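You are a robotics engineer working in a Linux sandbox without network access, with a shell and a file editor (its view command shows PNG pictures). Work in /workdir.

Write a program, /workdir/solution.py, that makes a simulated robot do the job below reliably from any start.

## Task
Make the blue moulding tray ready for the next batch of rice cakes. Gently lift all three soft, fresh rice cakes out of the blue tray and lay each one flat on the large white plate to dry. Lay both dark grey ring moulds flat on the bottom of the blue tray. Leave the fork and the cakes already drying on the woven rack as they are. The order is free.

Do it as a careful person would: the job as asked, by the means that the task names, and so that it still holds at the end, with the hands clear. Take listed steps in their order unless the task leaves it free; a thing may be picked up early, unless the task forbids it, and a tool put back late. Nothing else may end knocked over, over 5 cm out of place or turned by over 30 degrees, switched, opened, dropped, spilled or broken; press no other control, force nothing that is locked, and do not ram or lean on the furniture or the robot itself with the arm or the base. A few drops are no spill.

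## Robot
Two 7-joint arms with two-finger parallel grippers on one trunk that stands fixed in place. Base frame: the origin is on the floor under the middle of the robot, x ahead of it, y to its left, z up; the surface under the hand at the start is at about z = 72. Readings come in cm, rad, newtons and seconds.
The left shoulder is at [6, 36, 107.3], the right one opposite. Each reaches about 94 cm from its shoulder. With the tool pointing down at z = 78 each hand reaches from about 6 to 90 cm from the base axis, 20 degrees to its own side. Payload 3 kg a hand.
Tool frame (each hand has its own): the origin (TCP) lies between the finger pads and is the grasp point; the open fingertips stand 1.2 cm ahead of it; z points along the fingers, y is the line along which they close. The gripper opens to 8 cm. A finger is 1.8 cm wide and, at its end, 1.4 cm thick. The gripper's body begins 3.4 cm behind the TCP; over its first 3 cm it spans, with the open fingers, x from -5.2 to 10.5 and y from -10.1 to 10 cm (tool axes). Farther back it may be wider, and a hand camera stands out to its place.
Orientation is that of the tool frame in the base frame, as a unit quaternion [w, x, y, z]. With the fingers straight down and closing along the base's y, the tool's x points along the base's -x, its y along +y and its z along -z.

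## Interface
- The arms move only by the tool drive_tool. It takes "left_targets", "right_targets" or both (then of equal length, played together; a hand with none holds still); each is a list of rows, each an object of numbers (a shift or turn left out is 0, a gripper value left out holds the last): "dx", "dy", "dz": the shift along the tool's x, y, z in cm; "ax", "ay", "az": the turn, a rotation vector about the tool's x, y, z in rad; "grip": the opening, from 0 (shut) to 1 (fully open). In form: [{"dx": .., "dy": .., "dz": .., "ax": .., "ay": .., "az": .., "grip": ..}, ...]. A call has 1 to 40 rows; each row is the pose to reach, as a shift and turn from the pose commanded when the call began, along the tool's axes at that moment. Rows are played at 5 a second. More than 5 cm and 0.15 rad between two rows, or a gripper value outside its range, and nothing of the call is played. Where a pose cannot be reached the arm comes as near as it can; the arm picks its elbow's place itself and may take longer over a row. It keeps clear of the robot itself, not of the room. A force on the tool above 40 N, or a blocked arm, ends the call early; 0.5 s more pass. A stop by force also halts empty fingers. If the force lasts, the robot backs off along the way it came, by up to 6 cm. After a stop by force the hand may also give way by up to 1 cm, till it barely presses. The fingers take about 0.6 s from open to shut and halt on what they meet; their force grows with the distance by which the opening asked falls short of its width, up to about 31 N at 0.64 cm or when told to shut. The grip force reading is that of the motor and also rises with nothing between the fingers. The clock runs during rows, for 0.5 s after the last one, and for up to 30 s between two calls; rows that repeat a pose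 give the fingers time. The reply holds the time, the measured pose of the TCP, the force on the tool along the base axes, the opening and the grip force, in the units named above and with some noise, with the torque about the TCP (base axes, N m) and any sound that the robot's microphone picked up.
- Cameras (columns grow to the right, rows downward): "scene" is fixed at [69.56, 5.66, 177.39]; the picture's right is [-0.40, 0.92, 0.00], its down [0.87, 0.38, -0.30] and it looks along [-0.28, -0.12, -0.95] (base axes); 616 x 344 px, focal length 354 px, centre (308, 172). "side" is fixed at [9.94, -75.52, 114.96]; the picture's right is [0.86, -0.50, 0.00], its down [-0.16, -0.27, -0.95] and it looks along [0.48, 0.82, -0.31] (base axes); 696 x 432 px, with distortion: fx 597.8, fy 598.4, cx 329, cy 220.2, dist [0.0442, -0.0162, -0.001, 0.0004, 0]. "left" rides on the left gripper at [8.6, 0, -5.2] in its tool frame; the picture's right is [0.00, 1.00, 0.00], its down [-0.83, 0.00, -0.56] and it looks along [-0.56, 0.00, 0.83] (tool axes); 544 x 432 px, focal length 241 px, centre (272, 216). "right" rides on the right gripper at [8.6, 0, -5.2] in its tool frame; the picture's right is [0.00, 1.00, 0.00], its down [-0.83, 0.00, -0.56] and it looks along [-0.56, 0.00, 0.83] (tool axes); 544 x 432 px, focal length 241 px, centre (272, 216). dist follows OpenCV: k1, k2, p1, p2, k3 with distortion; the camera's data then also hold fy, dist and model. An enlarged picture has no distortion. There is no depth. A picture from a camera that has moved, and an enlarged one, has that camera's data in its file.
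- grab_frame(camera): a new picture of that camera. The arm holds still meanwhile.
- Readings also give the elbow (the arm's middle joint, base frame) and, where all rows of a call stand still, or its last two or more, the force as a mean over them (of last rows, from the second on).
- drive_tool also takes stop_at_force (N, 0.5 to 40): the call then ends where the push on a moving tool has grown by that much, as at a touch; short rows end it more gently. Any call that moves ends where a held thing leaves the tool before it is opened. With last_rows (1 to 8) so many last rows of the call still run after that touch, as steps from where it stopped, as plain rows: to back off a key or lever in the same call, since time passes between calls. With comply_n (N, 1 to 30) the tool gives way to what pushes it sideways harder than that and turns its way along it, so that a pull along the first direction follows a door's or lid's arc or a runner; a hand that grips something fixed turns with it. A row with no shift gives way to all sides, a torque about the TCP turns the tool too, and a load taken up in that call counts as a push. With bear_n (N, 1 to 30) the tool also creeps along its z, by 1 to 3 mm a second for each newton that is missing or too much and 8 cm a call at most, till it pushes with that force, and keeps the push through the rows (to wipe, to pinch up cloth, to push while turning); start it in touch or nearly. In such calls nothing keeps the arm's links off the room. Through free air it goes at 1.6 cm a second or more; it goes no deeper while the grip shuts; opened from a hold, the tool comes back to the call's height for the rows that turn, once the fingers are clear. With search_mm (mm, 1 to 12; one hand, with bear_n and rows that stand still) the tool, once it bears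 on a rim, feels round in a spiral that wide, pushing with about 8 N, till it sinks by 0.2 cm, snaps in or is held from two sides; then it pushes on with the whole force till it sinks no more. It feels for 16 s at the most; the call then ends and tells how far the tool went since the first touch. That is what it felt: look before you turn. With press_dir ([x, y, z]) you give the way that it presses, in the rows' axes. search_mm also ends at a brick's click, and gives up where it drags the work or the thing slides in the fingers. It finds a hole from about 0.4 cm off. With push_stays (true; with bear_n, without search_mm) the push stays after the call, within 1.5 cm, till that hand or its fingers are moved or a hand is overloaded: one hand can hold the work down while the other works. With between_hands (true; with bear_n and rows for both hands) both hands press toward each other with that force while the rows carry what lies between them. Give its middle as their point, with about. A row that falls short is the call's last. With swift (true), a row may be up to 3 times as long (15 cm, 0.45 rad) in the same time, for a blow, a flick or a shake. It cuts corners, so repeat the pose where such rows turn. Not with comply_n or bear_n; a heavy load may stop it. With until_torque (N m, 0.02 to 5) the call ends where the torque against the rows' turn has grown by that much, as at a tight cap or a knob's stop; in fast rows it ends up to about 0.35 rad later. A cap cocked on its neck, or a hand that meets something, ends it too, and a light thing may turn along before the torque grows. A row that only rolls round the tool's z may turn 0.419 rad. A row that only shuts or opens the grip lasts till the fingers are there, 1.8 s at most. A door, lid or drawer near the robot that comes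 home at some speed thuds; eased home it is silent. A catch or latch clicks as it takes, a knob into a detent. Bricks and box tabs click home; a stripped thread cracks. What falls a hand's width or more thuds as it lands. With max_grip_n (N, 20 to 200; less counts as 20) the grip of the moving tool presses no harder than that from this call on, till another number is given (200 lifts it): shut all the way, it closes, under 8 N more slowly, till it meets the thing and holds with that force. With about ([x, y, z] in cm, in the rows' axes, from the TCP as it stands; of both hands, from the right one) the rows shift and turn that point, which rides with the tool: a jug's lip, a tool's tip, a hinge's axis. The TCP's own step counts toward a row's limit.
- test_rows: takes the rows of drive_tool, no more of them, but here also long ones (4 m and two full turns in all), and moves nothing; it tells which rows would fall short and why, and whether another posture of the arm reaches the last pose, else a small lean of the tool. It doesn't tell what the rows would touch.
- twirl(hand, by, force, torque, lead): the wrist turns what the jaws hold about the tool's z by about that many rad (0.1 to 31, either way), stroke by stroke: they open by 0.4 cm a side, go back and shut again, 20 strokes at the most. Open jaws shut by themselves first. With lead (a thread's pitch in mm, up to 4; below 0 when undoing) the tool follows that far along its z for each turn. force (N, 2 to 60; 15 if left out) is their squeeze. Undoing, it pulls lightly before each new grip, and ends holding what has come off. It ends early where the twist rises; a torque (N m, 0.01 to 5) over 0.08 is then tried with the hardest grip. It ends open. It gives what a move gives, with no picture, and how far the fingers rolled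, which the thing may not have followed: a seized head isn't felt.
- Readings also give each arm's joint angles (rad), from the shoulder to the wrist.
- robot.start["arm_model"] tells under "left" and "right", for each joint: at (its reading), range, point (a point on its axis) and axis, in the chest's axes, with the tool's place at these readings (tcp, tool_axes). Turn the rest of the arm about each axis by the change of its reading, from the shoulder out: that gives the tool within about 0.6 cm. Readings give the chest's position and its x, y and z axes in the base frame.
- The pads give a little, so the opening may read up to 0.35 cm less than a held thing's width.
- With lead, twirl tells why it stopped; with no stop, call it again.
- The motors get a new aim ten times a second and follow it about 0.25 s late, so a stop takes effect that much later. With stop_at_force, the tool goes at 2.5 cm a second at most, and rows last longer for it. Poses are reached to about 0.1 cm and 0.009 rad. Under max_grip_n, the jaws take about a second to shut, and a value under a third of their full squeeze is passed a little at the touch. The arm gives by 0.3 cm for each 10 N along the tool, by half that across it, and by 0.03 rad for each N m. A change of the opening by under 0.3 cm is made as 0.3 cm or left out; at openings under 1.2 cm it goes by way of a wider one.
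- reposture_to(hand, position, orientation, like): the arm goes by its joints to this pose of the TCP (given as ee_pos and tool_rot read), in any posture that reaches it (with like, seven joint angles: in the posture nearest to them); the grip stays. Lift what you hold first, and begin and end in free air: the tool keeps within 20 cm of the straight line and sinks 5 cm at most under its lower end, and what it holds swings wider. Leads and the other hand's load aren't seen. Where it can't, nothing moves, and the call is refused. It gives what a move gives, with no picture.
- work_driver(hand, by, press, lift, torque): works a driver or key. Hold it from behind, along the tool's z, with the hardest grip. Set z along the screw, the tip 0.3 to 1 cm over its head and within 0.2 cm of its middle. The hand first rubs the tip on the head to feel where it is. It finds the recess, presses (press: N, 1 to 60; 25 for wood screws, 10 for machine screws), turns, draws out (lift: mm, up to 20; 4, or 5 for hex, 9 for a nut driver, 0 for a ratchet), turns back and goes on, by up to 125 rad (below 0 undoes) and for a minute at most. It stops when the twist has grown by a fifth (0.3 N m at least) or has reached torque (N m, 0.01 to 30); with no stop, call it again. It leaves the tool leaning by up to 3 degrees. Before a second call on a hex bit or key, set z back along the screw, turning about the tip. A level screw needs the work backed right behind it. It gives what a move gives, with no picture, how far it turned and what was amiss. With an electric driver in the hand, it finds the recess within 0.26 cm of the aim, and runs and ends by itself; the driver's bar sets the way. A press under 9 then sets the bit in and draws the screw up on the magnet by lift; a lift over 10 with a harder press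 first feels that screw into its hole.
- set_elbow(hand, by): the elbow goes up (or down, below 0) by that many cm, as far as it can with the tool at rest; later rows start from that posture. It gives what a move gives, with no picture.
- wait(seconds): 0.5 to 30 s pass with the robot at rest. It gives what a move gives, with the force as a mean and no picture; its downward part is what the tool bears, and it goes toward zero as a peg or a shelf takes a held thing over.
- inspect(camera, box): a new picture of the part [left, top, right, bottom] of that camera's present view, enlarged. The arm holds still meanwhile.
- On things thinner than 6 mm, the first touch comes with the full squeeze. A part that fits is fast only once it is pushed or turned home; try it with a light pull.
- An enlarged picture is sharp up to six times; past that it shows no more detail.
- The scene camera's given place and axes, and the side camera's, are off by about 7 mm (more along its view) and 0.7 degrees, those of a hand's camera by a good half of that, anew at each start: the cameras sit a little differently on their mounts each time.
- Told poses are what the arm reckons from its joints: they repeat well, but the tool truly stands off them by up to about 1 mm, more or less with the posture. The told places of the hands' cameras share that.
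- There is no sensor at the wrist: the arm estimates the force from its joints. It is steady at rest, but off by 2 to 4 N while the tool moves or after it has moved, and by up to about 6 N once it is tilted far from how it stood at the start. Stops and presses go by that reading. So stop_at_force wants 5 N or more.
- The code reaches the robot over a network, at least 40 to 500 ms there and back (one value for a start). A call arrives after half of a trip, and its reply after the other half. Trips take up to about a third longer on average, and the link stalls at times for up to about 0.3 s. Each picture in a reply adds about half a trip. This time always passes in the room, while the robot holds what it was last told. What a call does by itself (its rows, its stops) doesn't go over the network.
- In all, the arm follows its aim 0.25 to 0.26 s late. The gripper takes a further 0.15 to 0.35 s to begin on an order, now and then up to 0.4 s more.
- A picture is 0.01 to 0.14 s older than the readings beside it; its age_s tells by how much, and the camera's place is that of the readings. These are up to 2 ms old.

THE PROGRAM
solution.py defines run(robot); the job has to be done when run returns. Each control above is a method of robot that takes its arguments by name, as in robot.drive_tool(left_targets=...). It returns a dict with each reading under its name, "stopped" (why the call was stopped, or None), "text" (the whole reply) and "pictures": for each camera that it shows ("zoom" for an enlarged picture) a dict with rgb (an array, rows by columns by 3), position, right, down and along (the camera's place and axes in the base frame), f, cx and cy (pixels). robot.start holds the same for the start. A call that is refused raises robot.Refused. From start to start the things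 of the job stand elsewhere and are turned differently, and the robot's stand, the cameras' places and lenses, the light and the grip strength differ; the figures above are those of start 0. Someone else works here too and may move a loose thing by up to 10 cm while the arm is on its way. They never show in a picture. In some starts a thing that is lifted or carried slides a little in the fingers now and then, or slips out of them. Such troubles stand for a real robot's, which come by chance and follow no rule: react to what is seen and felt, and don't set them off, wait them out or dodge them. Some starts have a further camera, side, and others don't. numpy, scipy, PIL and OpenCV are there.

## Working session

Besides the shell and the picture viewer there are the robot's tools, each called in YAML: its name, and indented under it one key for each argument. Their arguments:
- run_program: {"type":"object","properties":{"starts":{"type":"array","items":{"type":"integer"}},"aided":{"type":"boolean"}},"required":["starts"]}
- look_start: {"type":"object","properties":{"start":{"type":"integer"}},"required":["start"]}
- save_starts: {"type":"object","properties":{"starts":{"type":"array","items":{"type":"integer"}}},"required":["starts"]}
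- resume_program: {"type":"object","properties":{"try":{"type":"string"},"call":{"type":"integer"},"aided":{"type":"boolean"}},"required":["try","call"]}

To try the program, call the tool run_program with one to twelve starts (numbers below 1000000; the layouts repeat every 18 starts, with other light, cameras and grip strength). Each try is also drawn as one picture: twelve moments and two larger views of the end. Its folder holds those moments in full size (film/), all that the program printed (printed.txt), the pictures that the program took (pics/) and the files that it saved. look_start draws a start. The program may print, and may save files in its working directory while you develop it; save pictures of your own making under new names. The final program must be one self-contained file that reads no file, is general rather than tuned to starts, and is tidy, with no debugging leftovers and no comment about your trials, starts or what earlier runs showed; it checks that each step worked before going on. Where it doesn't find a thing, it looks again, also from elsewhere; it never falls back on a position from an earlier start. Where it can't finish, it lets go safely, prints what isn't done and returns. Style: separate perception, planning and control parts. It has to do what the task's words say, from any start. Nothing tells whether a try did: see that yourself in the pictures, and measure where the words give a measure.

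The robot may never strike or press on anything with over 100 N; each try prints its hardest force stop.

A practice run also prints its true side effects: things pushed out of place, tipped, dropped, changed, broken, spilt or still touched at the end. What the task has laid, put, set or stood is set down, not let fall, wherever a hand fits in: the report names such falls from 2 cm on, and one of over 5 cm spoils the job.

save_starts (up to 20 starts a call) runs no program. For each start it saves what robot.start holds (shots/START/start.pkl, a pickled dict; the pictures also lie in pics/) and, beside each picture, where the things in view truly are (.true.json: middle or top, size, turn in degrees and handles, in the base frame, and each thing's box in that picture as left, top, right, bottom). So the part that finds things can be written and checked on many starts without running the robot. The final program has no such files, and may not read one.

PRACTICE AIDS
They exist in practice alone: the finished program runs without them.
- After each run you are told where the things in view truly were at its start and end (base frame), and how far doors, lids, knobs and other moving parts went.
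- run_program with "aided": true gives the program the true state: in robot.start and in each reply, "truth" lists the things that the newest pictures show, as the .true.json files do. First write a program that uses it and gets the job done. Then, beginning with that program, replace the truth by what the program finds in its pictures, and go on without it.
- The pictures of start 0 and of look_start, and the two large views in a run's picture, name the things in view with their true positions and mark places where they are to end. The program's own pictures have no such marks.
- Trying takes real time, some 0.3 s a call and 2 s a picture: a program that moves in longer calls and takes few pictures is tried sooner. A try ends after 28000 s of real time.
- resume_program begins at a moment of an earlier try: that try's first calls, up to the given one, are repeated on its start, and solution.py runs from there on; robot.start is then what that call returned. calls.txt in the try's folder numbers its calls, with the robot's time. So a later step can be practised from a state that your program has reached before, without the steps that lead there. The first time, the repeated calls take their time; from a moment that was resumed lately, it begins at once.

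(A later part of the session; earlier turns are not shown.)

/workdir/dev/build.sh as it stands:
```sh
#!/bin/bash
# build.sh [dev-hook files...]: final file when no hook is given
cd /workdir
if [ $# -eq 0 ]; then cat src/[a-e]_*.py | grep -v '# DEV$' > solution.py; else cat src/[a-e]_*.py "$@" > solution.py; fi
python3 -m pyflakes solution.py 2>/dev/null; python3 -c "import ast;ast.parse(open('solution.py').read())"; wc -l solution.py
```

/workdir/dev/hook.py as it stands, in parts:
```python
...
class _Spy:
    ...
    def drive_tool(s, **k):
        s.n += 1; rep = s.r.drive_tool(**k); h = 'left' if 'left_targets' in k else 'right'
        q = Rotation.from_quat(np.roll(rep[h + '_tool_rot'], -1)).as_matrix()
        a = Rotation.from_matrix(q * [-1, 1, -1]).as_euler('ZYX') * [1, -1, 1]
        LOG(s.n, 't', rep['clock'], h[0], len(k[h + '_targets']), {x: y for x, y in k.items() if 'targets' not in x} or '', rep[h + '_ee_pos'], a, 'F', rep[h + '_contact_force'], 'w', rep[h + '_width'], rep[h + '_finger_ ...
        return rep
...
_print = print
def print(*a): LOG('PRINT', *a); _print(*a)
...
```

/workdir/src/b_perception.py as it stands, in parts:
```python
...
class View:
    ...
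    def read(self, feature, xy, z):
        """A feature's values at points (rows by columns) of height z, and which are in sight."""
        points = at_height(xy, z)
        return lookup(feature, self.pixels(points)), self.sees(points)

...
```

```bash
cd /workdir && for r in 002_start0 003_start0 004_start0; do echo == $r; ls runs/$r; head -c 2500 runs/$r/printed.txt; done; cat shots/0/pics/000_scene.true.json 2>/dev/null | head -c 1500; ls shots/0 shots/0/pics
```

```text
== 002_start0
calls.txt
film
film.png
g4.2.pkl
g4.5.pkl
g4.8.pkl
g5.1.pkl
g5.4.pkl
g5.7.pkl
g6.0.pkl
g6.4.pkl
g7.0.pkl
pics
printed.txt
s0.pkl
s1.pkl
s2.pkl
solution.py
v0.pkl
v1.pkl
v2.pkl
v3.pkl
v4.pkl
v5.pkl
v6.pkl
v7.pkl
v8.pkl
clock: 1.4
left_ee_pos: [49.95, 44.98, 105.02]
left_tool_rot: [-0.001, -0.001, 1.0, -0.002]
left_contact_force: [0.6, 0.0, 0.2]
left_torque: [0.16, 0.0, 0.02]
left_width: 8.02
left_finger_force: 0.0
left_joint angles: [-0.056, -0.274, -0.141, 2.424, -0.042, 0.993, -0.168]
left_elbow: [5.32, 37.1, 139.91]
right_ee_pos: [64.31, -17.71, 105.4]
right_tool_rot: [0.0, 0.0, 1.0, 0.0]
right_contact_force: [-0.6, 0.8, 0.9]
right_torque: [-0.17, -0.05, -0.02]
right_width: 8.02
right_finger_force: 0.1
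right_joint angles: [0.234, 0.204, 0.077, 1.848, -0.017, 1.089, 0.316]
right_elbow: [19.89, -32.0, 136.61]
left joints allow a turn about the tool's z of: [4.189, -2.269]
chest position: [0.02, -0.01, 107.3]
chest axes: [[1.0, 0.0001, -0.0001], [-0.0001, 1.0, 0.0001], [0.0001, -0.0001, 1.0]]
['stopped', 'text', 'clock', 'left_ee_pos', 'left_tool_rot', 'left_contact_force', 'left_torque', 'left_width', 'left_finger_force', 'left_joint angles', 'left_elbow', 'right_ee_pos', 'right_tool_rot', 'right_contact_force', 'right_torque', 'right_width', 'right_finger_force', 'right_joint angles', 'right_elbow', "left joints allow a turn about the tool's z of", 'chest position', 'chest axes', 'truth', 'pictures'] []
 t 10.7 p [38.76, 5.09, 73.75] F [0.7, 0.4, 0.7] w 8.02 ff 0.2 None
w7.0 t 12.2 p [38.76, 5.08, 73.75] F [0.8, 0.4, 0.5] w 6.99 ff 0.1 None
   wait t 13.3 p [38.76, 5.08, 73.75] F [0.6, 0.4, 0.6] w 6.99 ff 0.1 None
[{'name': 'fresh rice cake', 'centre': [33.3, -3.2, 73.0], 'corners': [[35.0, -1.2, 72.6], [31.8, -1.0, 72.9], [31.1, -4.2, 72.6], [34.8, -5.2, 72.9]], 'top_z': 74.0}, {'name': 'fresh rice cake', 'centre': [39.4, -5.2, 73.0], 'corners': [[41.7, -6.5, 72.8], [40.1, -2.9, 72.4], [36.9, -4.9, 72.7], [38.2, -7.3, 72.8]], 'top_z': 74.1}, {'name': 'fresh rice cake', 'centre': [38.7, 5.1, 73.0], 'corners': [[41.2, 5.0, 72.7], [37.7, 7.6, 73.2], [36.1, 5.0, 72.8], [38.5, 2.6, 73.3]], 'top_z': 74.1}]
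w6.4 t 14.6 p [38.76, 5.08, 73.75] F [0.7, 0.5, 0.6] w 6.38 ff 0.1 None
   wait t 15.7 p [38.76, 5.08, 73.75] F [0.7, 0.4, 0.6] w 6.38 ff 0.0 None
[{'name': 'fresh rice cake', 'centre': [33.3, -3.2, 73.0], 'corners': [[35.0, -1.2, 72.6], [31.8, -1.0, 72.9], [31.1, -4.2, 72.6], [34.8, -5.2, 72.9]], 'top_z': 74.0}, {'name': 'fresh rice cake', 'centre': [39.4, -5.2, 73.0], 'corners': [[41.7, -6.5, 72.8], [40.1, -2.9, 72.4], [36.9, -4.9, 72.7], [38.2, -7.3, 72.8]], 'top_z': 74.1}, {'name': 'fresh rice cake', 'centre': [38.7, 5.1, 73.0], 'corners': [[41.2, 5.0, 72.7], [37.7, 7== 003_start0
calls.txt
film
film.png
pics
printed.txt
solution.py
stopped stopped in row 15 (right hand): the force on the tool changed by as much as was asked; the commanded pose now lies on the row's line, as far along as the tool got
plate centre t 8.0 p [65.21, -6.06, 73.85] F [0.4, -1.2, 1.7] w 0.0 ff 23.4 stopped in row 15 (right hand): the force on the tool changed by as much as was asked; the commanded pose now lies on the row's line, as far along as the tool got
stopped stopped in row 4 (right hand): the force on the tool changed by as much as was asked; the commanded pose now lies on the row's line, as far along as the tool got
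plate r5 t 11.4 p [60.2, -6.07, 75.32] F [0.5, 0.3, 3.1] w 0.0 ff 22.2 stopped in row 4 (right hand): the force on the tool changed by as much as was asked; the commanded pose now lies on the row's line, as far along as the tool got
stopped stopped in row 7 (right hand): the force on the tool changed by as much as was asked; the commanded pose now lies on the row's line, as far along as the tool got
plate r7 t 14.9 p [58.28, -6.14, 75.51] F [0.5, -1.0, 2.6] w 0.0 ff 22.5 stopped in row 7 (right hand): the force on the tool changed by as much as was asked; the commanded pose now lies on the row's line, as far along as the tool got
stopped stopped in row 12 (right hand): the force on the tool changed by as much as was asked; the commanded pose now lies on the row's line, as far along as the tool got
plate r10 t 19.4 p [55.27, -6.0, 75.71] F [0.0, -0.5, 1.0] w 0.0 ff 22.5 stopped in row 12 (right hand): the force on the tool changed by as much as was asked; the commanded pose now lies on the row's line, as far along as the tool got
stopped stopped in row 27 (right hand): the force on the tool changed by as much as was asked; the commanded pose now lies on the row's line, as far along as the tool got
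plate r12.8 t 27.2 p [52.42, -6.1, 73.23] F [-0.9, -1.5, 2.4] w 0.0 ff 22.7 stopped in row 27 (right hand): the force on the tool changed by as much as was asked; the commanded pose now lies on the row's line, as far along as the tool got
stopped stopped in row 10 (right hand): the force on the tool changed by as much as was asked; the commanded pose now lies on the row's line, as far along as the tool got
rack t 33.2 p [54.91, 10.04, 73.8] F [0.2, -0.3, 2.0] w 0.0 ff 22.5 stopped in row 10 (right hand): the force on the tool changed by as much as was asked; the commanded pose now lies on the row's line, as far along as the tool got
stopped stopped in row 12 (right hand): the force on the tool c== 004_start0
a0_4.45.pkl
a0_4.60.pkl
a0_4.75.pkl
a0_4.90.pkl
a1_4.50.pkl
a1_4.65.pkl
a1_4.80.pkl
a2_4.40.pkl
a2_4.70.pkl
b0.pkl
b1.pkl
b2.pkl
calls.txt
film
film.png
l0_4.45.pkl
l0_4.60.pkl
l0_4.75.pkl
l0_4.90.pkl
l1_4.50.pkl
l1_4.65.pkl
l1_4.80.pkl
l2_4.40.pkl
l2_4.70.pkl
pics
printed.txt
solution.py
at t 6.3 p [38.73, 5.03, 73.68] F [0.9, -1.6, 1.2] w 6.99 ff 0.2 None
w4.90 t 7.7 p [38.73, 5.03, 73.68] F [1.0, -1.4, 1.1] w 4.9 ff 0.0 None
   wait t 8.7 p [38.73, 5.04, 73.68] F [0.9, -1.5, 1.1] w 4.9 ff 0.0 None
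   lifted t 10.1 p [38.71, 5.09, 75.25] F [-0.1, -0.9, 1.6] w 4.9 ff 0.1 None
      ([38.7, 5.1, 73.0], 74.1, [[41.2, 5.0, 72.7], [37.7, 7.5, 73.2], [36.1, 5.0, 72.8], [38.5, 2.6, 73.3]])
w4.75 t 15.2 p [38.7, 5.12, 73.71] F [0.9, -0.5, -0.7] w 4.83 ff 0.1 None
   wait t 16.2 p [38.71, 5.12, 73.71] F [0.9, -0.5, -0.6] w 4.71 ff 0.1 None
   lifted t 17.4 p [38.63, 5.05, 75.15] F [-0.9, -0.3, -1.2] w 4.71 ff 0.1 None
      ([38.7, 5.1, 73.0], 74.1, [[41.2, 5.0, 72.7], [37.7, 7.5, 73.2], [36.1, 5.0, 72.8], [38.6, 2.7, 73.0]])
w4.60 t 21.2 p [38.76, 5.15, 73.75] F [0.2, 0.0, 0.9] w 4.6 ff 0.1 None
   wait t 22.3 p [38.76, 5.15, 73.75] F [0.2, -0.1, 1.0] w 4.6 ff 0.4 None
   lifted t 23.5 p [38.73, 5.11, 75.18] F [1.0, -1.8, -1.5] w 4.6 ff 0.0 None
      ([38.7, 5.1, 73.0], 74.1, [[41.2, 5.0, 72.7], [37.7, 7.5, 73.1], [36.1, 5.0, 72.8], [38.5, 2.8, 73.0]])
w4.45 t 27.4 p [38.67, 5.11, 73.73] F [1.3, 0.4, 2.3] w 4.41 ff 0.5 None
   wait t 28.4 p [38.67, 5.11, 73.73] F [1.2, 0.3, 2.3] w 4.41 ff 0.3 None
   lifted t 29.6 p [38.67, 5.1, 75.15] F [0.2, -1.4, -0.9] w 4.41 ff 0.3 None
      ([38.7, 5.1, 74.0], 75.1, [[39.9, 2.9, 73.9], [40.8, 6.1, 73.6], [37.1, 7.1, 74.0], [37.1, 2.9, 74.0]])
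at t 37.1 p [39.36, -5.16, 73.69] F [-0.8, -0.8, 0.9] w 7.03 ff 0.1 None
w4.80 t 42.8 p [39.4, -5.25, 73.71] F [-0.9, -0.2, 2.5] w 4.83 ff 0.1 None
   wait t 43.9 p [39.4, -5.25, 73.71] F [-0.9, -0.3, 2.6] w 4.83 ff 0.1 None
   lifted t 45.1 p [39.41, -5.14, 75.19] F [-0.9, -0.9, -2.2] w 4.83 ff 0.1 None
      ([39.4, -5.2, 73.0], 74.1, [[41.7, -6.5, 72.8], [40.1, -2.9, 72.4], [36.9, -5.0, 72.7], [38.2, -7.4, 72.8]])
w4.65 t 48.9 p [39.38, -5.17, 73.71] F [0.5, 1.1, 1.9] w 4.64 ff 0.1 None
   wait t 50.0 p [39.38, -5.18, 73.71] F [0.4, 1.1, 1.8] w 4.64 ff 0.4 None
   lifted t 51.1 p [39.44, -5.23, 75.17] F [0.2, 0.4, -2.1] w 4.64 ff 0.0 None
      ([39.4, -5.2, 73.0], 74.1, [[41.7, -6.5, 72.8], [40.1, -2.9, 72.4], [36.9, -4.9, 72.7], [38.2, -7.3, 72.8]])
w4.50 t 59.4 p [39.39, -5.18, 73.75] F [-0.2, -0.5, 1.2] w 4.52 ff 0.2 None
   wait t 60.4 p [39.39, -5.18, 73.75] F [-0.2, -0.6, 1.2] w 4.52 ff 0.0 None
   lifted t 61.6 p [39.39, -5.22, 75.16] F [-1.2, -0.4, -0.9] w 4.52 ff 0.1 None
      ([39.4, -5.2, 73.0], 74.1, [[41.7, -6.5, 72.8], [40.1, -2.9, 72.6], [37.0, -4.{"time_s": 0.0, "things": [{"name": "fresh rice cake", "centre": [33.3, -3.2, 73.0], "corners": [[35.0, -1.2, 72.6], [31.8, -1.0, 72.9], [31.1, -4.2, 72.6], [34.8, -5.2, 72.9]], "top_z": 74.0, "box": [317, 151, 334, 168]}, {"name": "dinner plate", "centre": [65.2, -6.1, 73.2], "size": [27.0, 26.6, 2.5], "yaw": -171.0, "tilt": 0, "foot_top_z": [72.0, 74.5], "box": [225, 205, 322, 304]}, {"name": "fresh rice cake", "centre": [39.4, -5.2, 73.0], "corners": [[41.7, -6.5, 72.8], [40.1, -2.9, 72.4], [36.9, -4.9, 72.7], [38.2, -7.3, 72.8]], "top_z": 74.1, "box": [303, 165, 321, 183]}, {"name": "fresh rice cake", "centre": [38.7, 5.1, 73.0], "corners": [[41.2, 5.0, 72.7], [37.7, 7.6, 73.2], [36.1, 5.0, 72.8], [38.5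, 2.6, 73.3]], "top_z": 74.1, "box": [335, 175, 354, 193]}, {"name": "ring mould", "centre": [57.8, 18.1, 72.6], "size": [6.0, 5.8, 1.2], "yaw": 65.0, "tilt": 0, "foot_top_z": [72.0, 73.2], "box": [352, 252, 374, 273]}, {"name": "blue tray", "top": [33.8, 2.1, 72.3], "size": [29.9, 21.7], "yaw": -89.0}, {"name": "ring mould", "centre": [69.0, 18.6, 72.6], "size": [6.0, 5.8, 1.2], "yaw": -34.0, "tilt": 0, "foot_top_z": [72.0, 73.2], "box": [340, 291, 362, 314]}, {"name": "drying rice cake", "centre": [55.6, 34.0, 72.7], "size": [5.6, 5.4, 1.4], "yaw": -154.0, "tilt": 0, "foot_top_z": [72.0, 73.4], "box": [409, 267, 430, 289]}, {"name": "drying rice cake", "centre": [55.7, 28.1, 72.7], "size": [5.6, 5.4, 1.4], "yaw": 67.0, "tilt": 0, "foot_top_z": [72.0, 73.4], "box": [389, 2shots/0:
pics
start.pkl

shots/0/pics:
000_left.json
000_left.png
000_left.true.json
000_right.json
000_right.png
000_right.true.json
000_scene.json
000_scene.png
000_scene.true.json
000_side.json
000_side.png
000_side.true.json
```

```bash
cd /workdir && grep -h RESULT runs/008*/log.txt runs/007*/log.txt | cut -c1-200
```

```text
RESULT w 4.35 4.14 angles [-0.15 -0.    0.  ] z-tcp -0.6 off [0.29 0.04] sag -0.5 -0.55 -0.72 top 1.1 1.1 [73.4, -8.2, 73.5]
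RESULT w 4.15 4.25 angles [ 2.1 -0.   0. ] z-tcp -0.56 off [-0.1  0.1] sag -0.22 -0.21 -0.22 top 1.0 1.1 [73.1, -14.6, 73.4]
RESULT w 4.55 4.57 angles [-0.6  0.1  0. ] z-tcp -0.68 off [0.03 0.01] sag -0.59 -6.6 -6.2 top 1.1 1.1 [73.3, -8.2, 73.5]
RESULT w 4.15 4.11 angles [-0.15 -0.    0.  ] z-tcp -0.57 off [-0.07 -0.15] sag -0.28 -0.33 -0.35 top 1.1 1.1 [75.0, -5.4, 73.6]
RESULT w 4.55 4.49 angles [ 2.1 -0.   0. ] z-tcp -0.54 off [0.07 0.24] sag -0.28 -0.35 -0.38 top 1.0 1.1 [75.3, -11.9, 73.5]
RESULT w 4.35 4.38 angles [-0.6 -0.1  0. ] z-tcp -0.68 off [0.13 0.08] sag -0.41 -4.33 -6.08 top 1.2 1.1 [75.3, -12.0, 73.5]
RESULT w 4.35 4.4 angles [-0.15 -0.    0.  ] z-tcp -0.53 off [0.39 0.13] sag -0.58 -0.72 -0.8 top 1.1 1.1 [72.8, -8.3, 73.4]
RESULT w 4.15 4.0 angles [ 2.1 -0.   0. ] z-tcp -0.55 off [0.01 0.13] sag -0.12 -0.17 -0.17 top 1.0 1.1 [72.5, -14.7, 73.4]
RESULT w 4.55 4.59 angles [-0.6  0.1  0. ] z-tcp -0.63 off [ 0.11 -0.01] sag -0.78 -6.7 -6.17 top 1.1 1.1 [72.8, -8.4, 73.4]
RESULT w 4.55 4.62 angles [ 0. -0.  0.] z-tcp -0.63 off [0.18 0.06] sag -0.79 -0.82 -0.81 top 1.1 1.1 [73.3, -4.9, 73.4]
RESULT w 4.35 4.31 angles [ 2.1 -0.   0. ] z-tcp -0.61 off [-0.12  0.01] sag -0.27 -0.23 -0.24 top 1.0 1.1 [78.9, -8.2, 73.5]
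RESULT w 4.15 3.98 angles [ 2.55 -0.1   0.  ] z-tcp -0.69 off [-0.03  0.02] sag -0.35 -0.43 -0.4 top 1.1 1.1 [79.1, -1.5, 73.5]
RESULT w 4.55 4.52 angles [-0.15 -0.    0.  ] z-tcp -0.47 off [0.61 0.1 ] sag -0.57 -0.6 -0.77 top 1.1 1.1 [68.1, -12.3, 73.4]
RESULT w 4.35 4.39 angles [ 2.1 -0.   0. ] z-tcp -0.5 off [-0.17  0.34] sag -0.35 -0.43 -0.43 top 1.0 1.1 [68.0, -18.3, 73.4]
RESULT w 4.15 4.12 angles [-0.6  0.1  0. ] z-tcp -0.58 off [ 0.35 -0.11] sag -0.4 -0.52 -0.46 top 1.1 1.1 [73.8, -14.9, 73.5]
RESULT w 4.55 4.6 angles [-0.15 -0.    0.  ] z-tcp -0.53 off [0.34 0.25] sag -0.73 -6.74 -6.88 top 1.1 1.1 [40.9, -14.4, 73.0]
RESULT w 4.35 4.25 angles [ 0.15 -0.    0.  ] z-tcp -0.56 off [0.35 0.29] sag -0.29 -0.47 -0.44 top 1.1 1.1 [72.8, -9.6, 73.5]
RESULT w 4.15 4.13 angles [ 2.1 -0.   0. ] z-tcp -0.54 off [-0.04  0.08] sag -0.21 -0.23 -0.26 top 1.0 1.1 [72.4, -16.3, 73.4]
RESULT w 4.35 4.2 angles [-1.05 -0.    0.  ] z-tcp -0.59 off [-0.06 -0.13] sag -0.32 -0.41 -0.47 top 1.1 1.1 [75.8, -5.0, 73.6]
RESULT w 4.15 4.08 angles [ 0.75 -0.    0.  ] z-tcp -0.63 off [-0.13 -0.07] sag -0.23 -0.25 -0.21 top 1.1 1.1 [75.7, -11.5, 73.5]
RESULT w 4.55 4.56 angles [ 1.35 -0.1   0.  ] z-tcp -0.65 off [-0.17 -0.13] sag -1.56 None None top 1.1 1.1 [33.5, -18.2, 73.2]
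RESULT w 4.55 4.4 angles [-0.15 -0.    0.  ] z-tcp -0.54 off [0.39 0.01] sag -0.57 -0.6 -0.69 top 1.1 1.2 [74.8, -6.6, 73.4]
RESULT w 4.35 4.15 angles [ 2.1 -0.   0. ] z-tcp -0.53 off [-0.03  0.02] sag -0.27 -0.29 -0.34 top 1.0 1.1 [74.5, -12.9, 73.4]
RESULT w 4.15 4.15 angles [-0.6  0.1  0. ] z-tcp -0.62 off [ 0.13 -0.11] sag -0.36 -0.44 -0.41 top 1.1 1.2 [80.2, -9.7, 73.5]
```

```bash
cd /workdir && python3 - <<'E'
import re,ast
t=open('runs/002_start0/printed.txt').read().split('\n')
for l in t[24:]:
    if l.startswith('[{'):
        try:
            d=ast.literal_eval(l); print('    ',[(x['centre'],x['corners'],x['top_z']) for x in d if abs(x['centre'][1]-5)<2])
        except Exception as e: print('err',l[:100])
    else: print(l[:120])
E
grep -v '^stopped' runs/003_start0/printed.txt | cut -c1-150 | tail -30
```

```text
     [([38.7, 5.1, 73.0], [[41.2, 5.0, 72.7], [37.7, 7.6, 73.2], [36.1, 5.0, 72.8], [38.5, 2.6, 73.3]], 74.1)]
w6.4 t 14.6 p [38.76, 5.08, 73.75] F [0.7, 0.5, 0.6] w 6.38 ff 0.1 None
   wait t 15.7 p [38.76, 5.08, 73.75] F [0.7, 0.4, 0.6] w 6.38 ff 0.0 None
     [([38.7, 5.1, 73.0], [[41.2, 5.0, 72.7], [37.7, 7.6, 73.2], [36.1, 5.0, 72.8], [38.5, 2.6, 73.3]], 74.1)]
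w6.0 t 17.1 p [38.76, 5.08, 73.75] F [0.7, 0.5, 0.6] w 6.0 ff 0.1 None
   wait t 18.2 p [38.76, 5.08, 73.75] F [0.7, 0.4, 0.6] w 6.0 ff 0.0 None
     [([38.7, 5.1, 73.0], [[41.2, 5.0, 72.7], [37.7, 7.6, 73.2], [36.1, 5.0, 72.8], [38.5, 2.6, 73.3]], 74.1)]
w5.7 t 19.6 p [38.76, 5.08, 73.75] F [0.6, 0.5, 0.5] w 5.7 ff 0.0 None
   wait t 20.7 p [38.76, 5.08, 73.75] F [0.8, 0.4, 0.5] w 5.7 ff 0.0 None
     [([38.7, 5.1, 73.0], [[41.2, 5.0, 72.7], [37.7, 7.6, 73.2], [36.1, 5.0, 72.8], [38.5, 2.6, 73.3]], 74.1)]
w5.4 t 22.1 p [38.76, 5.08, 73.75] F [0.7, 0.5, 0.5] w 5.4 ff 0.0 None
   wait t 23.2 p [38.76, 5.08, 73.75] F [0.7, 0.5, 0.6] w 5.4 ff 0.0 None
     [([38.7, 5.1, 73.0], [[41.2, 5.0, 72.7], [37.7, 7.6, 73.2], [36.1, 5.0, 72.8], [38.5, 2.6, 73.3]], 74.1)]
w5.1 t 24.6 p [38.76, 5.08, 73.75] F [0.7, 0.5, 0.5] w 5.09 ff 0.0 None
   wait t 25.7 p [38.76, 5.08, 73.75] F [0.6, 0.5, 0.4] w 5.09 ff 0.1 None
     [([38.7, 5.1, 73.0], [[41.2, 5.0, 72.7], [37.7, 7.6, 73.2], [36.1, 5.0, 72.8], [38.5, 2.6, 73.3]], 74.1)]
w4.8 t 27.1 p [38.76, 5.08, 73.75] F [0.7, 0.5, 0.6] w 4.79 ff 0.0 None
   wait t 28.2 p [38.76, 5.08, 73.75] F [0.8, 0.5, 0.6] w 4.79 ff 0.1 None
     [([38.7, 5.1, 73.0], [[41.2, 5.0, 72.7], [37.7, 7.5, 73.2], [36.1, 5.0, 72.8], [38.5, 2.7, 73.3]], 74.1)]
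w4.5 t 29.5 p [38.76, 5.08, 73.75] F [0.8, 0.6, 0.6] w 4.41 ff 0.1 None
   wait t 30.6 p [38.76, 5.08, 73.75] F [0.7, 0.5, 0.5] w 4.41 ff 0.1 None
     [([38.7, 5.1, 73.0], [[39.9, 2.9, 72.7], [40.8, 6.1, 72.8], [37.1, 7.1, 72.8], [37.1, 2.9, 72.7]], 74.1)]
w4.2 t 31.9 p [38.76, 5.08, 73.75] F [0.8, 0.5, 0.6] w 4.1 ff 0.1 None
   wait t 33.0 p [38.76, 5.08, 73.75] F [0.7, 0.5, 0.5] w 4.1 ff 0.2 None
     [([38.7, 5.1, 73.0], [[40.3, 3.4, 72.3], [40.8, 6.1, 72.8], [36.1, 6.0, 72.8], [37.2, 2.9, 72.7]], 74.1)]
up t 34.9 p [38.67, 4.96, 84.93] F [-0.6, -0.1, -1.0] w 4.1 ff 0.2 None
plate t 37.1 p [65.04, -5.83, 85.01] F [-0.7, 0.3, 1.3] w 4.1 ff 0.5 None
stopped stopped in row 3 (right hand): the force on the tool changed by as much as was asked; the commanded pose now lie
down t 42.7 p [65.07, -5.97, 73.87] F [0.0, -1.4, 1.9] w 4.1 ff 0.3 stopped in row 3 (right hand): the force on the tool

rack t 33.2 p [54.91, 10.04, 73.8] F [0.2, -0.3, 2.0] w 0.0 ff 22.5 stopped in row 10 (right hand): the force on the tool changed by as much as was as
tray rim t 39.2 p [47.42, 5.01, 78.43] F [-1.2, -1.3, -0.1] w 0.0 ff 23.2 stopped in row 12 (right hand): the force on the tool changed by as much as 
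tray floor t 45.1 p [37.03, 11.0, 73.77] F [-1.4, 0.3, 2.0] w 0.0 ff 22.7 stopped in row 10 (right hand): the force on the tool changed by as much as 
 t 49.5 p [38.66, 5.05, 73.68] F [0.1, 0.1, 0.7] w 8.02 ff 0.0 None
w4.8 t 50.7 p [38.65, 5.06, 73.69] F [0.0, 0.4, 0.8] w 4.79 ff 0.7 None
   wait t 52.2 p [38.65, 5.06, 73.69] F [0.0, 0.3, 0.7] w 4.79 ff 0.1 None
[([33.4, -3.1, 73.0], 74.0, [[35.0, -1.2, 72.6], [31.9, -1.0, 72.9], [31.1, -4.1, 72.6], [34.9, -5.2, 72.9]]), ([39.4, -5.1, 73.0], 74.1, [[41.7, -6.4
w4.4 t 54.2 p [38.64, 5.06, 73.69] F [0.0, 0.3, 0.8] w 4.22 ff 0.1 None
   wait t 55.8 p [38.64, 5.06, 73.69] F [0.0, 0.2, 0.7] w 4.33 ff 0.0 None
[([33.4, -3.1, 73.0], 74.0, [[35.0, -1.2, 72.6], [31.9, -1.0, 72.9], [31.1, -4.1, 72.6], [34.9, -5.2, 72.9]]), ([39.4, -5.1, 73.0], 74.1, [[41.7, -6.4
w4.0 t 57.1 p [38.65, 5.06, 73.69] F [0.0, 0.1, 0.7] w 3.84 ff 0.3 None
   wait t 58.7 p [38.64, 5.06, 73.69] F [0.0, 0.2, 0.7] w 3.84 ff 0.1 None
[([33.4, -3.1, 73.0], 74.0, [[35.0, -1.2, 72.6], [31.9, -1.0, 72.9], [31.1, -4.1, 72.6], [34.9, -5.2, 72.9]]), ([39.4, -5.1, 73.0], 74.1, [[41.7, -6.4
w3.6 t 60.1 p [38.64, 5.06, 73.69] F [0.0, 0.1, 0.7] w 3.53 ff 0.3 None
   wait t 61.6 p [38.64, 5.06, 73.69] F [0.1, 0.2, 0.7] w 3.53 ff 0.2 None
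[([33.4, -3.1, 73.0], 74.0, [[35.0, -1.2, 72.6], [31.9, -1.0, 72.9], [31.1, -4.1, 72.6], [34.9, -5.2, 72.9]]), ([39.4, -5.1, 73.0], 74.1, [[41.7, -6.4
w3.2 t 63.0 p [38.65, 5.06, 73.69] F [0.1, 0.1, 0.7] w 3.08 ff 0.7 None
   wait t 64.5 p [38.64, 5.06, 73.69] F [0.0, 0.2, 0.7] w 3.08 ff 0.4 None
[([33.4, -3.1, 73.0], 74.0, [[35.0, -1.2, 72.6], [31.9, -1.0, 72.9], [31.1, -4.1, 72.6], [34.9, -5.2, 72.9]]), ([39.4, -5.1, 73.0], 74.1, [[41.7, -6.4
w2.8 t 65.7 p [38.64, 5.06, 73.69] F [0.1, 0.1, 0.7] w 2.7 ff 1.0 None
   wait t 67.2 p [38.64, 5.06, 73.69] F [0.1, 0.2, 0.7] w 2.7 ff 0.8 None
[([33.4, -3.1, 73.0], 74.0, [[35.0, -1.2, 72.6], [31.9, -1.0, 72.9], [31.1, -4.1, 72.6], [34.9, -5.2, 72.9]]), ([39.4, -5.1, 73.0], 74.1, [[41.7, -6.4
w2.4 t 68.3 p [38.64, 5.06, 73.69] F [0.1, 0.2, 0.7] w 2.32 ff 1.0 None
   wait t 69.9 p [38.65, 5.06, 73.69] F [0.1, 0.2, 0.7] w 2.32 ff 0.2 None
[([33.4, -3.1, 73.0], 74.0, [[35.0, -1.2, 72.6], [31.9, -1.0, 72.9], [31.1, -4.1, 72.6], [34.9, -5.2, 72.9]]), ([39.4, -5.1, 73.0], 74.1, [[41.7, -6.4
w2.0 t 71.2 p [38.65, 5.06, 73.69] F [0.1, 0.2, 0.8] w 1.94 ff 1.0 None
   wait t 72.8 p [38.65, 5.06, 73.69] F [0.2, 0.1, 0.6] w 1.94 ff 0.9 None
[([33.4, -3.1, 73.0], 74.0, [[35.0, -1.2, 72.6], [31.9, -1.0, 72.9], [31.1, -4.1, 72.6], [34.9, -5.2, 72.9]]), ([39.4, -5.1, 73.0], 74.1, [[41.7, -6.4
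[([33.4, -3.1, 73.0], 74.0, [[35.0, -1.2, 72.6], [31.9, -1.0, 72.9], [31.1, -4.1, 72.6], [34.9, -5.2, 72.9]]), ([39.4, -5.1, 73.0], 74.1, [[41.7, -6.4
[([33.4, -3.1, 73.0], 74.0, [[35.0, -1.2, 72.6], [31.9, -1.0, 72.9], [31.1, -4.1, 72.6], [34.9, -5.2, 72.9]]), ([39.4, -5.1, 73.0], 74.1, [[41.7, -6.4
```

```bash
cd /workdir && cat > dev/exp_grip.py <<'E'

def _run(robot):
    r = robot.r
    def d(rows, **k):
        rep = r.drive_tool(right_targets=rows, **k); return rep['right_width']
    for mode in ('one', 'two', 'four', 'ramp', 'onemax', 'twostep', 'fourmax'):
        out = []
        for rep in range(4):
            d([{'grip': 0.8}] * 2)
            g = 4.05 / 8
            if mode == 'one': a = d([{'grip': g}])
            if mode == 'two': a = d([{'grip': g}] * 2)
            if mode == 'four': a = d([{'grip': g}] * 4)
            if mode == 'ramp': a = d([{'grip': x} for x in np.linspace(0.8, g, 6)[1:]] + [{'grip': g}])
            if mode == 'onemax': a = d([{'grip': g}], max_grip_n=20)
            if mode == 'twostep': d([{'grip': 4.7 / 8}]); a = d([{'grip': g}])
            if mode == 'fourmax': a = d([{'grip': g}] * 4, max_grip_n=20)
            b = r.wait(seconds=0.5)['right_width']
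            c = d([{'dz': -0.5}, {'dz': -1}])
            e = d([{'dz': 0.5}, {'dz': 1}])
            out.append((a, b, c, e))
        _print(mode, out)
E
dev/build.sh dev/hook.py dev/exp_grip.py
```

```text
1156 solution.py
```

run_program:
  starts: [19,20]
  aided: true

```text
start 19: the program ran to its end; ended at 192 s after 144 calls; force stops 0; side effects: none; picture: runs/009_start19/film.png
truly, at the start (base frame, cm): fresh rice cake middle [33.3, -13.2, 73.0]; dinner plate middle [75.1, -11.8, 73.5], turned 4.0 degrees; fresh rice cake middle [39.4, -15.2, 73.0]; fresh rice cake middle [38.7, -4.9, 73.0]; ring mould middle [53.8, -2.3, 72.6], turned 61.0 degrees; blue tray top [33.8, -8.0, 72.3], turned -89.0 degrees; ring mould middle [74.9, 10.2, 72.8], turned -97.0 degrees; drying rice cake middle [62.1, 24.2, 72.7], turned -110.0 degrees; drying rice cake middle [62.0, 18.6, 72.7], turned 154.0 degrees; drying rice cake middle [67.3, 23.9, 72.8], turned -97.0 degrees; drying rice cake middle [67.4, 18.7, 72.8], turned -113.0 degrees; drying rice cake middle [55.6, 24.0, 72.7], turned -154.0 degrees; drying rice cake middle [55.7, 18.1, 72.7], turned 67.0 degrees; drying rice cake middle [62.0, 29.6, 72.7], turned -11.0 degrees; drying rice cake middle [67.3, 29.2, 72.8], turned 6.0 degrees; drying rice cake middle [55.3, 30.2, 72.7], turned -164.0 degrees
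truly, at the end (base frame, cm): fresh rice cake middle [33.3, -13.2, 73.0]; dinner plate middle [75.1, -11.8, 73.5], turned 4.0 degrees; fresh rice cake middle [39.4, -15.2, 73.0]; fresh rice cake middle [38.7, -4.9, 73.0]; ring mould middle [53.8, -2.3, 72.6], turned 61.0 degrees; blue tray top [33.8, -8.0, 72.3], turned -89.0 degrees; ring mould middle [74.9, 10.2, 72.8], turned -97.0 degrees; drying rice cake middle [62.1, 24.2, 72.7], turned -110.0 degrees; drying rice cake middle [62.0, 18.6, 72.7], turned 154.0 degrees; drying rice cake middle [67.3, 23.9, 72.8], turned -97.0 degrees; drying rice cake middle [67.4, 18.7, 72.8], turned -113.0 degrees; drying rice cake middle [55.6, 24.0, 72.7], turned -154.0 degrees; drying rice cake middle [55.7, 18.1, 72.7], turned 67.0 degrees; drying rice cake middle [62.0, 29.6, 72.7], turned -11.0 degrees; drying rice cake middle [67.3, 29.2, 72.8], turned 6.0 degrees; drying rice cake middle [55.3, 30.2, 72.7], turned -164.0 degrees
one [(4.0, 4.0, 4.0, 4.0), (4.0, 4.0, 4.0, 4.0), (4.0, 4.0, 4.0, 4.0), (4.0, 4.0, 4.0, 4.0)]
two [(4.0, 4.0, 4.0, 4.0), (4.0, 4.0, 4.0, 4.0), (4.0, 4.0, 4.0, 4.0), (4.0, 4.0, 4.0, 4.0)]
four [(4.0, 4.0, 4.0, 4.0), (4.0, 4.0, 4.0, 4.0), (4.0, 4.0, 4.0, 4.0), (4.0, 4.0, 4.0, 4.0)]
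ramp [(4.0, 4.0, 4.0, 4.0), (4.0, 4.0, 4.0, 4.0), (4.0, 4.0, 4.0, 4.0), (4.0, 4.0, 4.0, 4.0)]
onemax [(4.0, 4.0, 4.0, 4.0), (4.0, 4.0, 4.0, 4.0), (4.0, 4.0, 4.0, 4.0), (4.0, 4.0, 4.0, 4.0)]
twostep [(4.0, 4.0, 4.0, 4.0), (4.0, 4.0, 4.0, 4.0), (4.0, 4.0, 4.0, 4.0), (4.0, 4.0, 4.0, 4.0)]
fourmax [(4.0, 4.0, 4.0, 4.0), (4.0, 4.0, 4.0, 4.0), (4.0, 4.0, 4.0, 4.0), (4.0, 4.0, 4.0, 4.0)]

start 20: the program ran to its end; ended at 185 s after 144 calls; force stops 0; side effects: none; picture: runs/009_start20/film.png
truly, at the start (base frame, cm): fresh rice cake middle [34.6, -6.7, 73.1]; dinner plate middle [77.3, -8.7, 73.5], turned 166.0 degrees; fresh rice cake middle [28.6, -4.7, 73.0]; fresh rice cake middle [29.4, -15.1, 73.2]; ring mould middle [59.0, 13.2, 72.6], turned 149.0 degrees; blue tray top [34.2, -11.9, 72.5], turned 92.0 degrees; ring mould middle [71.8, 13.5, 72.6], turned -8.0 degrees; drying rice cake middle [49.4, 24.3, 72.7], turned -82.0 degrees; drying rice cake middle [55.7, 23.1, 72.7], turned 67.0 degrees; drying rice cake middle [43.5, 25.5, 72.8], turned 43.0 degrees; drying rice cake middle [49.2, 30.1, 72.7], turned 144.0 degrees; drying rice cake middle [55.6, 29.0, 72.7], turned -154.0 degrees; drying rice cake middle [44.0, 31.1, 72.7], turned -156.0 degrees; drying rice cake middle [37.6, 24.7, 72.7], turned 112.0 degrees; drying rice cake middle [62.0, 23.6, 72.7], turned 154.0 degrees; drying rice cake middle [38.6, 30.9, 72.7], turned -108.0 degrees
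truly, at the end (base frame, cm): fresh rice cake middle [34.6, -6.7, 73.1]; dinner plate middle [77.3, -8.7, 73.5], turned 166.0 degrees; fresh rice cake middle [28.6, -4.7, 73.0]; fresh rice cake middle [29.4, -15.1, 73.2]; ring mould middle [59.0, 13.2, 72.6], turned 149.0 degrees; blue tray top [34.2, -11.9, 72.5], turned 92.0 degrees; ring mould middle [71.8, 13.5, 72.6], turned -8.0 degrees; drying rice cake middle [49.4, 24.3, 72.7], turned -82.0 degrees; drying rice cake middle [55.7, 23.1, 72.7], turned 67.0 degrees; drying rice cake middle [43.5, 25.5, 72.8], turned 43.0 degrees; drying rice cake middle [49.2, 30.1, 72.7], turned 144.0 degrees; drying rice cake middle [55.6, 29.0, 72.7], turned -154.0 degrees; drying rice cake middle [44.0, 31.1, 72.7], turned -156.0 degrees; drying rice cake middle [37.6, 24.7, 72.7], turned 112.0 degrees; drying rice cake middle [62.0, 23.6, 72.7], turned 154.0 degrees; drying rice cake middle [38.6, 30.9, 72.7], turned -108.0 degrees
one [(4.0, 4.0, 4.0, 4.0), (4.0, 4.0, 4.0, 4.0), (4.0, 4.0, 4.0, 4.0), (4.0, 4.0, 4.0, 4.0)]
two [(4.0, 4.0, 4.0, 4.0), (4.0, 4.0, 4.0, 4.0), (4.0, 4.0, 4.0, 4.0), (4.0, 4.0, 4.0, 4.0)]
four [(4.0, 4.0, 4.0, 4.0), (4.0, 4.0, 4.0, 4.0), (4.0, 4.0, 4.0, 4.0), (4.0, 4.0, 4.0, 4.0)]
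ramp [(4.0, 4.0, 4.0, 4.0), (4.0, 4.0, 4.0, 4.0), (4.0, 4.0, 4.0, 4.0), (4.0, 4.0, 4.0, 4.0)]
onemax [(4.0, 4.0, 4.0, 4.0), (4.0, 4.0, 4.0, 4.0), (4.09, 4.09, 4.09, 4.09), (4.09, 4.09, 4.09, 4.09)]
twostep [(3.98, 3.98, 3.98, 3.98), (4.29, 3.98, 3.98, 3.98), (4.07, 4.07, 4.07, 4.07), (3.98, 3.98, 3.98, 3.98)]
fourmax [(4.07, 4.07, 4.07, 4.07), (4.07, 4.07, 4.07, 4.07), (4.07, 4.07, 4.07, 4.07), (4.07, 4.07, 4.07, 4.07)]
```

```bash
cd /workdir && cat dev/mont.py; cat runs/008_start19/calls.txt | sed -n 1,30p | cut -c1-100; cd runs/008_start19/pics; ls *_right.png | tr '\n' ' '
```

```text
import sys, cv2, numpy as np
out=sys.argv[1]; cols=int(sys.argv[2]); fs=sys.argv[3:]
ims=[]
for f in fs:
    im=cv2.imread(f); 
    h,w=im.shape[:2]; s=min(544/w,432/h); im=cv2.resize(im,(int(w*s),int(h*s)),interpolation=cv2.INTER_AREA if s<1 else cv2.INTER_CUBIC)
    c=np.zeros((432,544,3),np.uint8); c[:im.shape[0],:im.shape[1]]=im
    cv2.putText(c,f.split('/')[-1][:-4],(4,16),0,.5,(0,0,255),1); ims.append(c)
while len(ims)%cols: ims.append(np.zeros_like(ims[0]))
cv2.imwrite(out,np.vstack([np.hstack(ims[i:i+cols]) for i in range(0,len(ims),cols)]))
1 2.9 s drive_tool
2 5.9 s drive_tool
3 6.1 s grab_frame
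4 8.9 s drive_tool
5 9.1 s grab_frame
6 14.1 s drive_tool
7 14.3 s grab_frame
8 15.9 s drive_tool
9 17.5 s drive_tool
10 21.2 s drive_tool
11 24.4 s drive_tool
12 24.6 s grab_frame
13 26.9 s drive_tool
14 27.2 s grab_frame
15 29.4 s drive_tool
16 29.7 s grab_frame
17 30.0 s grab_frame
18 32.5 s drive_tool
19 32.7 s grab_frame
20 38.1 s drive_tool
21 38.4 s grab_frame
22 38.7 s grab_frame
23 40.4 s drive_tool
24 43.7 s drive_tool
25 46.6 s drive_tool
26 48.1 s drive_tool
27 50.6 s drive_tool
28 52.4 s drive_tool
29 53.9 s drive_tool
30 54.1 s grab_frame
000_right.png 004_right.png 006_right.png 009_right.png 015_right.png 018_right.png 020_right.png 021_right.png 024_right.png 027_right.png 028_right.png 038_right.png 041_right.png 043_right.png 046_right.png 052_right.png 055_right.png 057_right.png 058_right.png 061_right.png 064_right.png 065_right.png 075_right.png 078_right.png 080_right.png 083_right.png 089_right.png 091_right.png 094_right.png 095_right.png 097_right.png 100_right.png 101_right.png 110_right.png 
```

```bash
cd /workdir/runs/008_start19/pics && python3 ../../../dev/mont.py ../../../dev/m.png 3 018_right.png 021_right.png 027_right.png 055_right.png 058_right.png 064_right.png 091_right.png 094_right.png 100_right.png
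```

```text
(no output)
```

View /workdir/dev/m.png

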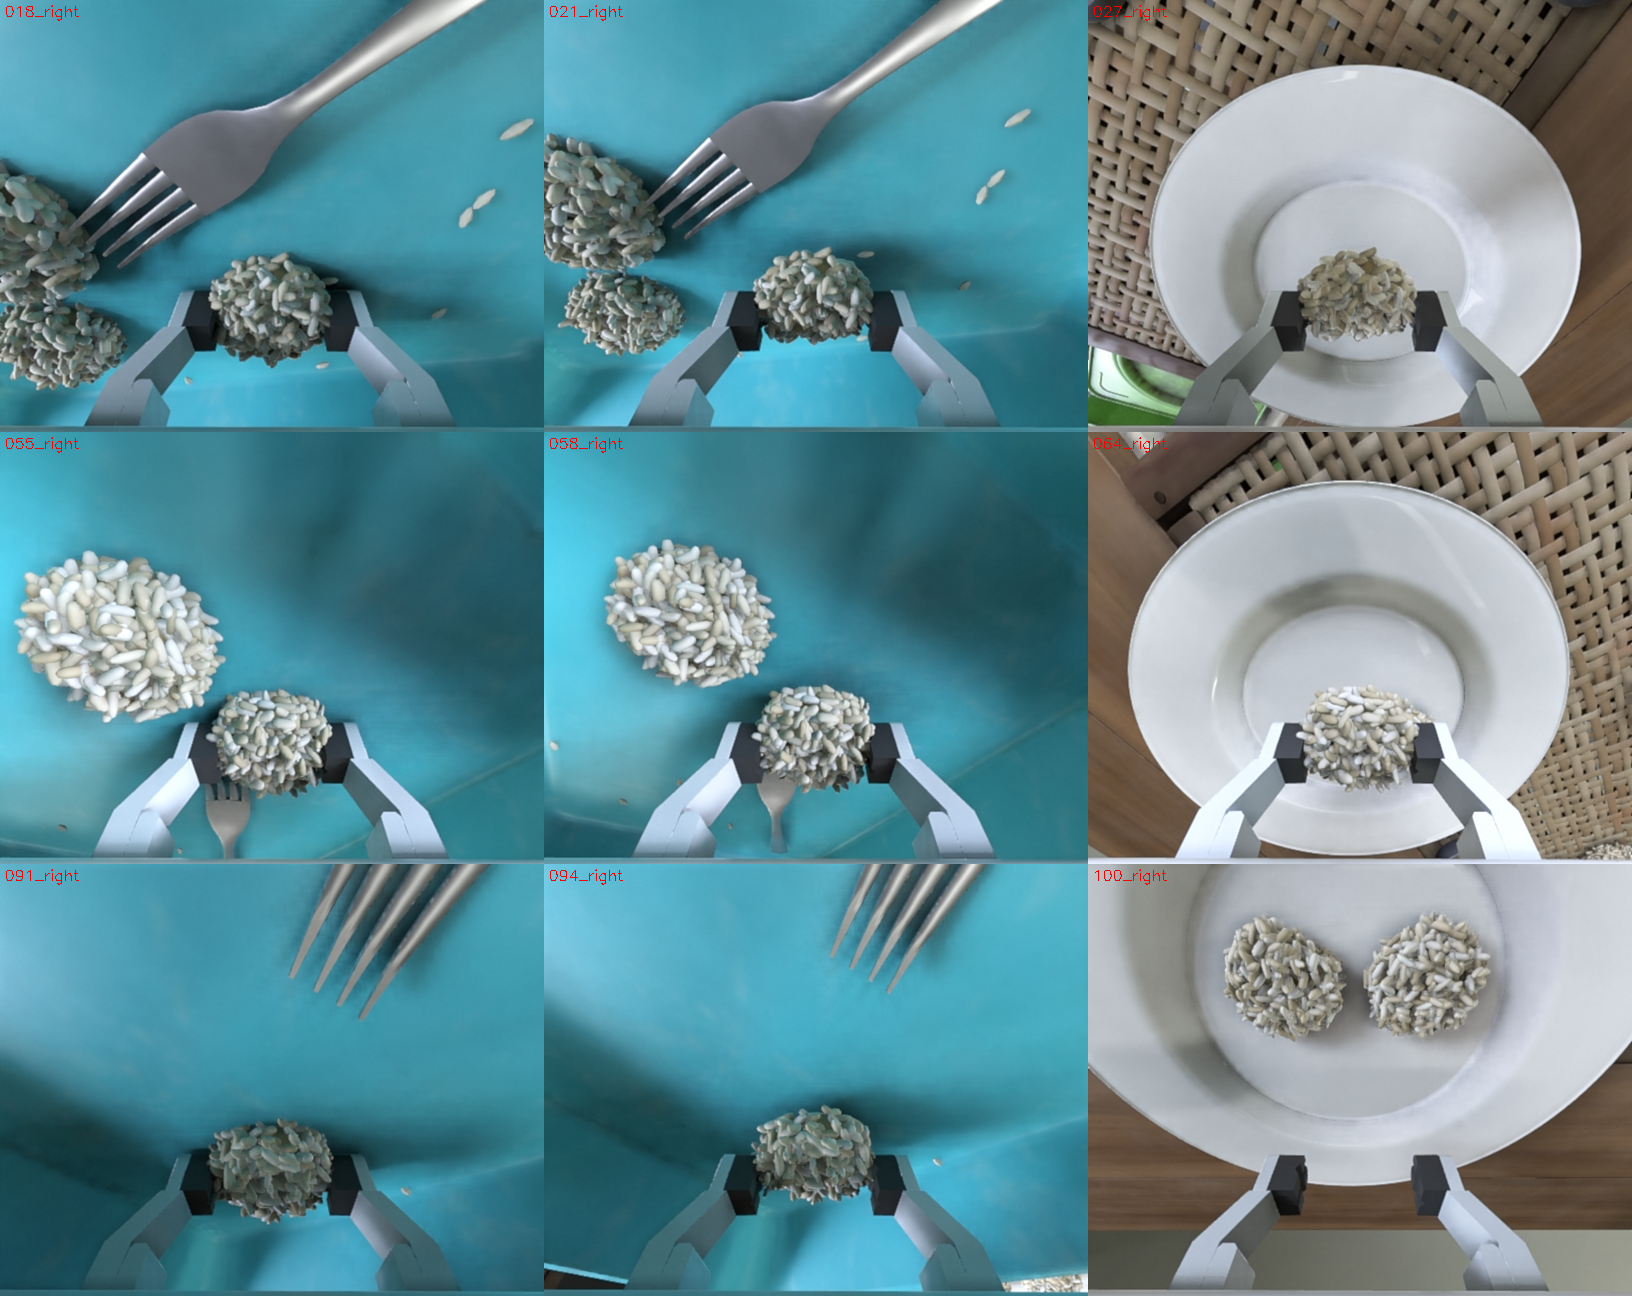

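```bash
cd /workdir && grep -h -B9 'RESULT.*-6\.[0-9]* -6' runs/008_start19/log.txt | cut -c1-200 | head -5; grep -h -v 'changed by as much' runs/008*/log.txt runs/006*/log.txt | grep -i -E 'stopped|sound|left the|thud' | cut -c1-330 | head -20; sed -n '/^7[0-9] /,$p' runs/008_start19/log.txt | grep -v LOOK | cut -c1-170 | head -30
```

```text
66 LOOK right [('fresh', [73.1, -14.6, 73.4]), ('dinne', [75.1, -11.8, 73.5]), ('fresh', [39.2, -15.1, 73.0]), ('fresh', [73.3, -8.2, 73.5]), ('ring ', [53.8, -2.3, 72.6]), ('blue ', [33.9, -7.9, 72.3
NCC 0.51 -6 35
67 t 143.2 r 4  [78.62, -11.35, 80.28] [ 0.01  0.1  -0.  ] F [-1.3, 0.7, -0.5] w 4.54 0.1  
68 t 146.6 r 13 {'stop_at_force': 10} [78.63, -11.31, 75.35] [ 0.01  0.1  -0.  ] F [-0.6, 0.2, -0.7] w 4.54 0.0  
69 t 149.4 r 16 {'stop_at_force': 5} [78.66, -11.34, 74.32] [-0.01  0.1   0.  ] F [-0.5, 0.9, 0.5] w 4.54 0.0 stopped in row 11 (right hand): the force on the tool changed by as much as was asked; the
69 t 157.5 r 16 {'stop_at_force': 5} [78.03, -11.56, 74.14] [-0.   0.1  0. ] F [0.3, -0.6, 0.1] w 4.59 0.1 stopped in row 11 (right hand): the force on the tool passed its limit at 40 N (the readings are from after th 
70 t 150.5 r 2 {'max_grip_n': 20} [73.29, -15.32, 74.0] [-0.   0.1  0. ] F [0.1, -0.5, -0.8] w 5.61 0.2 stopped in row 1 (right hand): the force on the tool passed its limit at 40 N (the readings are from after the 
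70 t 160.2 r 2 {'max_grip_n': 20} [80.09, -9.63, 74.2] [-0.01  0.1   0.  ] F [1.7, -0.4, -1.3] w 5.62 0.0 stopped in row 2 (right hand): the force on the tool passed its limit at 40 N (the readings are from after the 
70 t 151.0 r 2 {'max_grip_n': 20} [78.65, -11.34, 74.32] [-0.01  0.1   0.  ] F [-0.5, 1.1, 0.2] w 5.54 0.1  
71 t 153.5 r 9  [78.64, -11.34, 76.83] [-0.01  0.1   0.  ] F [0.2, 1.6, -0.8] w 5.54 0.0  
72 t 155.2 r 5  [78.61, -11.3, 80.28] [-0.01  0.1   0.  ] F [0.0, 1.3, -0.1] w 5.54 0.0  
73 t 156.8 r 2 {'max_grip_n': 20} [78.61, -11.3, 80.27] [-0.01  0.1   0.  ] F [-0.3, 1.6, 0.0] w 7.96 0.1  
RESULT w 4.55 4.57 angles [-0.6  0.1  0. ] z-tcp -0.68 off [0.03 0.01] sag -0.59 -6.6 -6.2 top 1.1 1.1 [73.3, -8.2, 73.5]
74 t 161.3 r 17  [44.99, -44.87, 105.18] [ 0.01  0.01 -0.01] F [-0.6, 0.4, -0.5] w 7.96 0.0  
```

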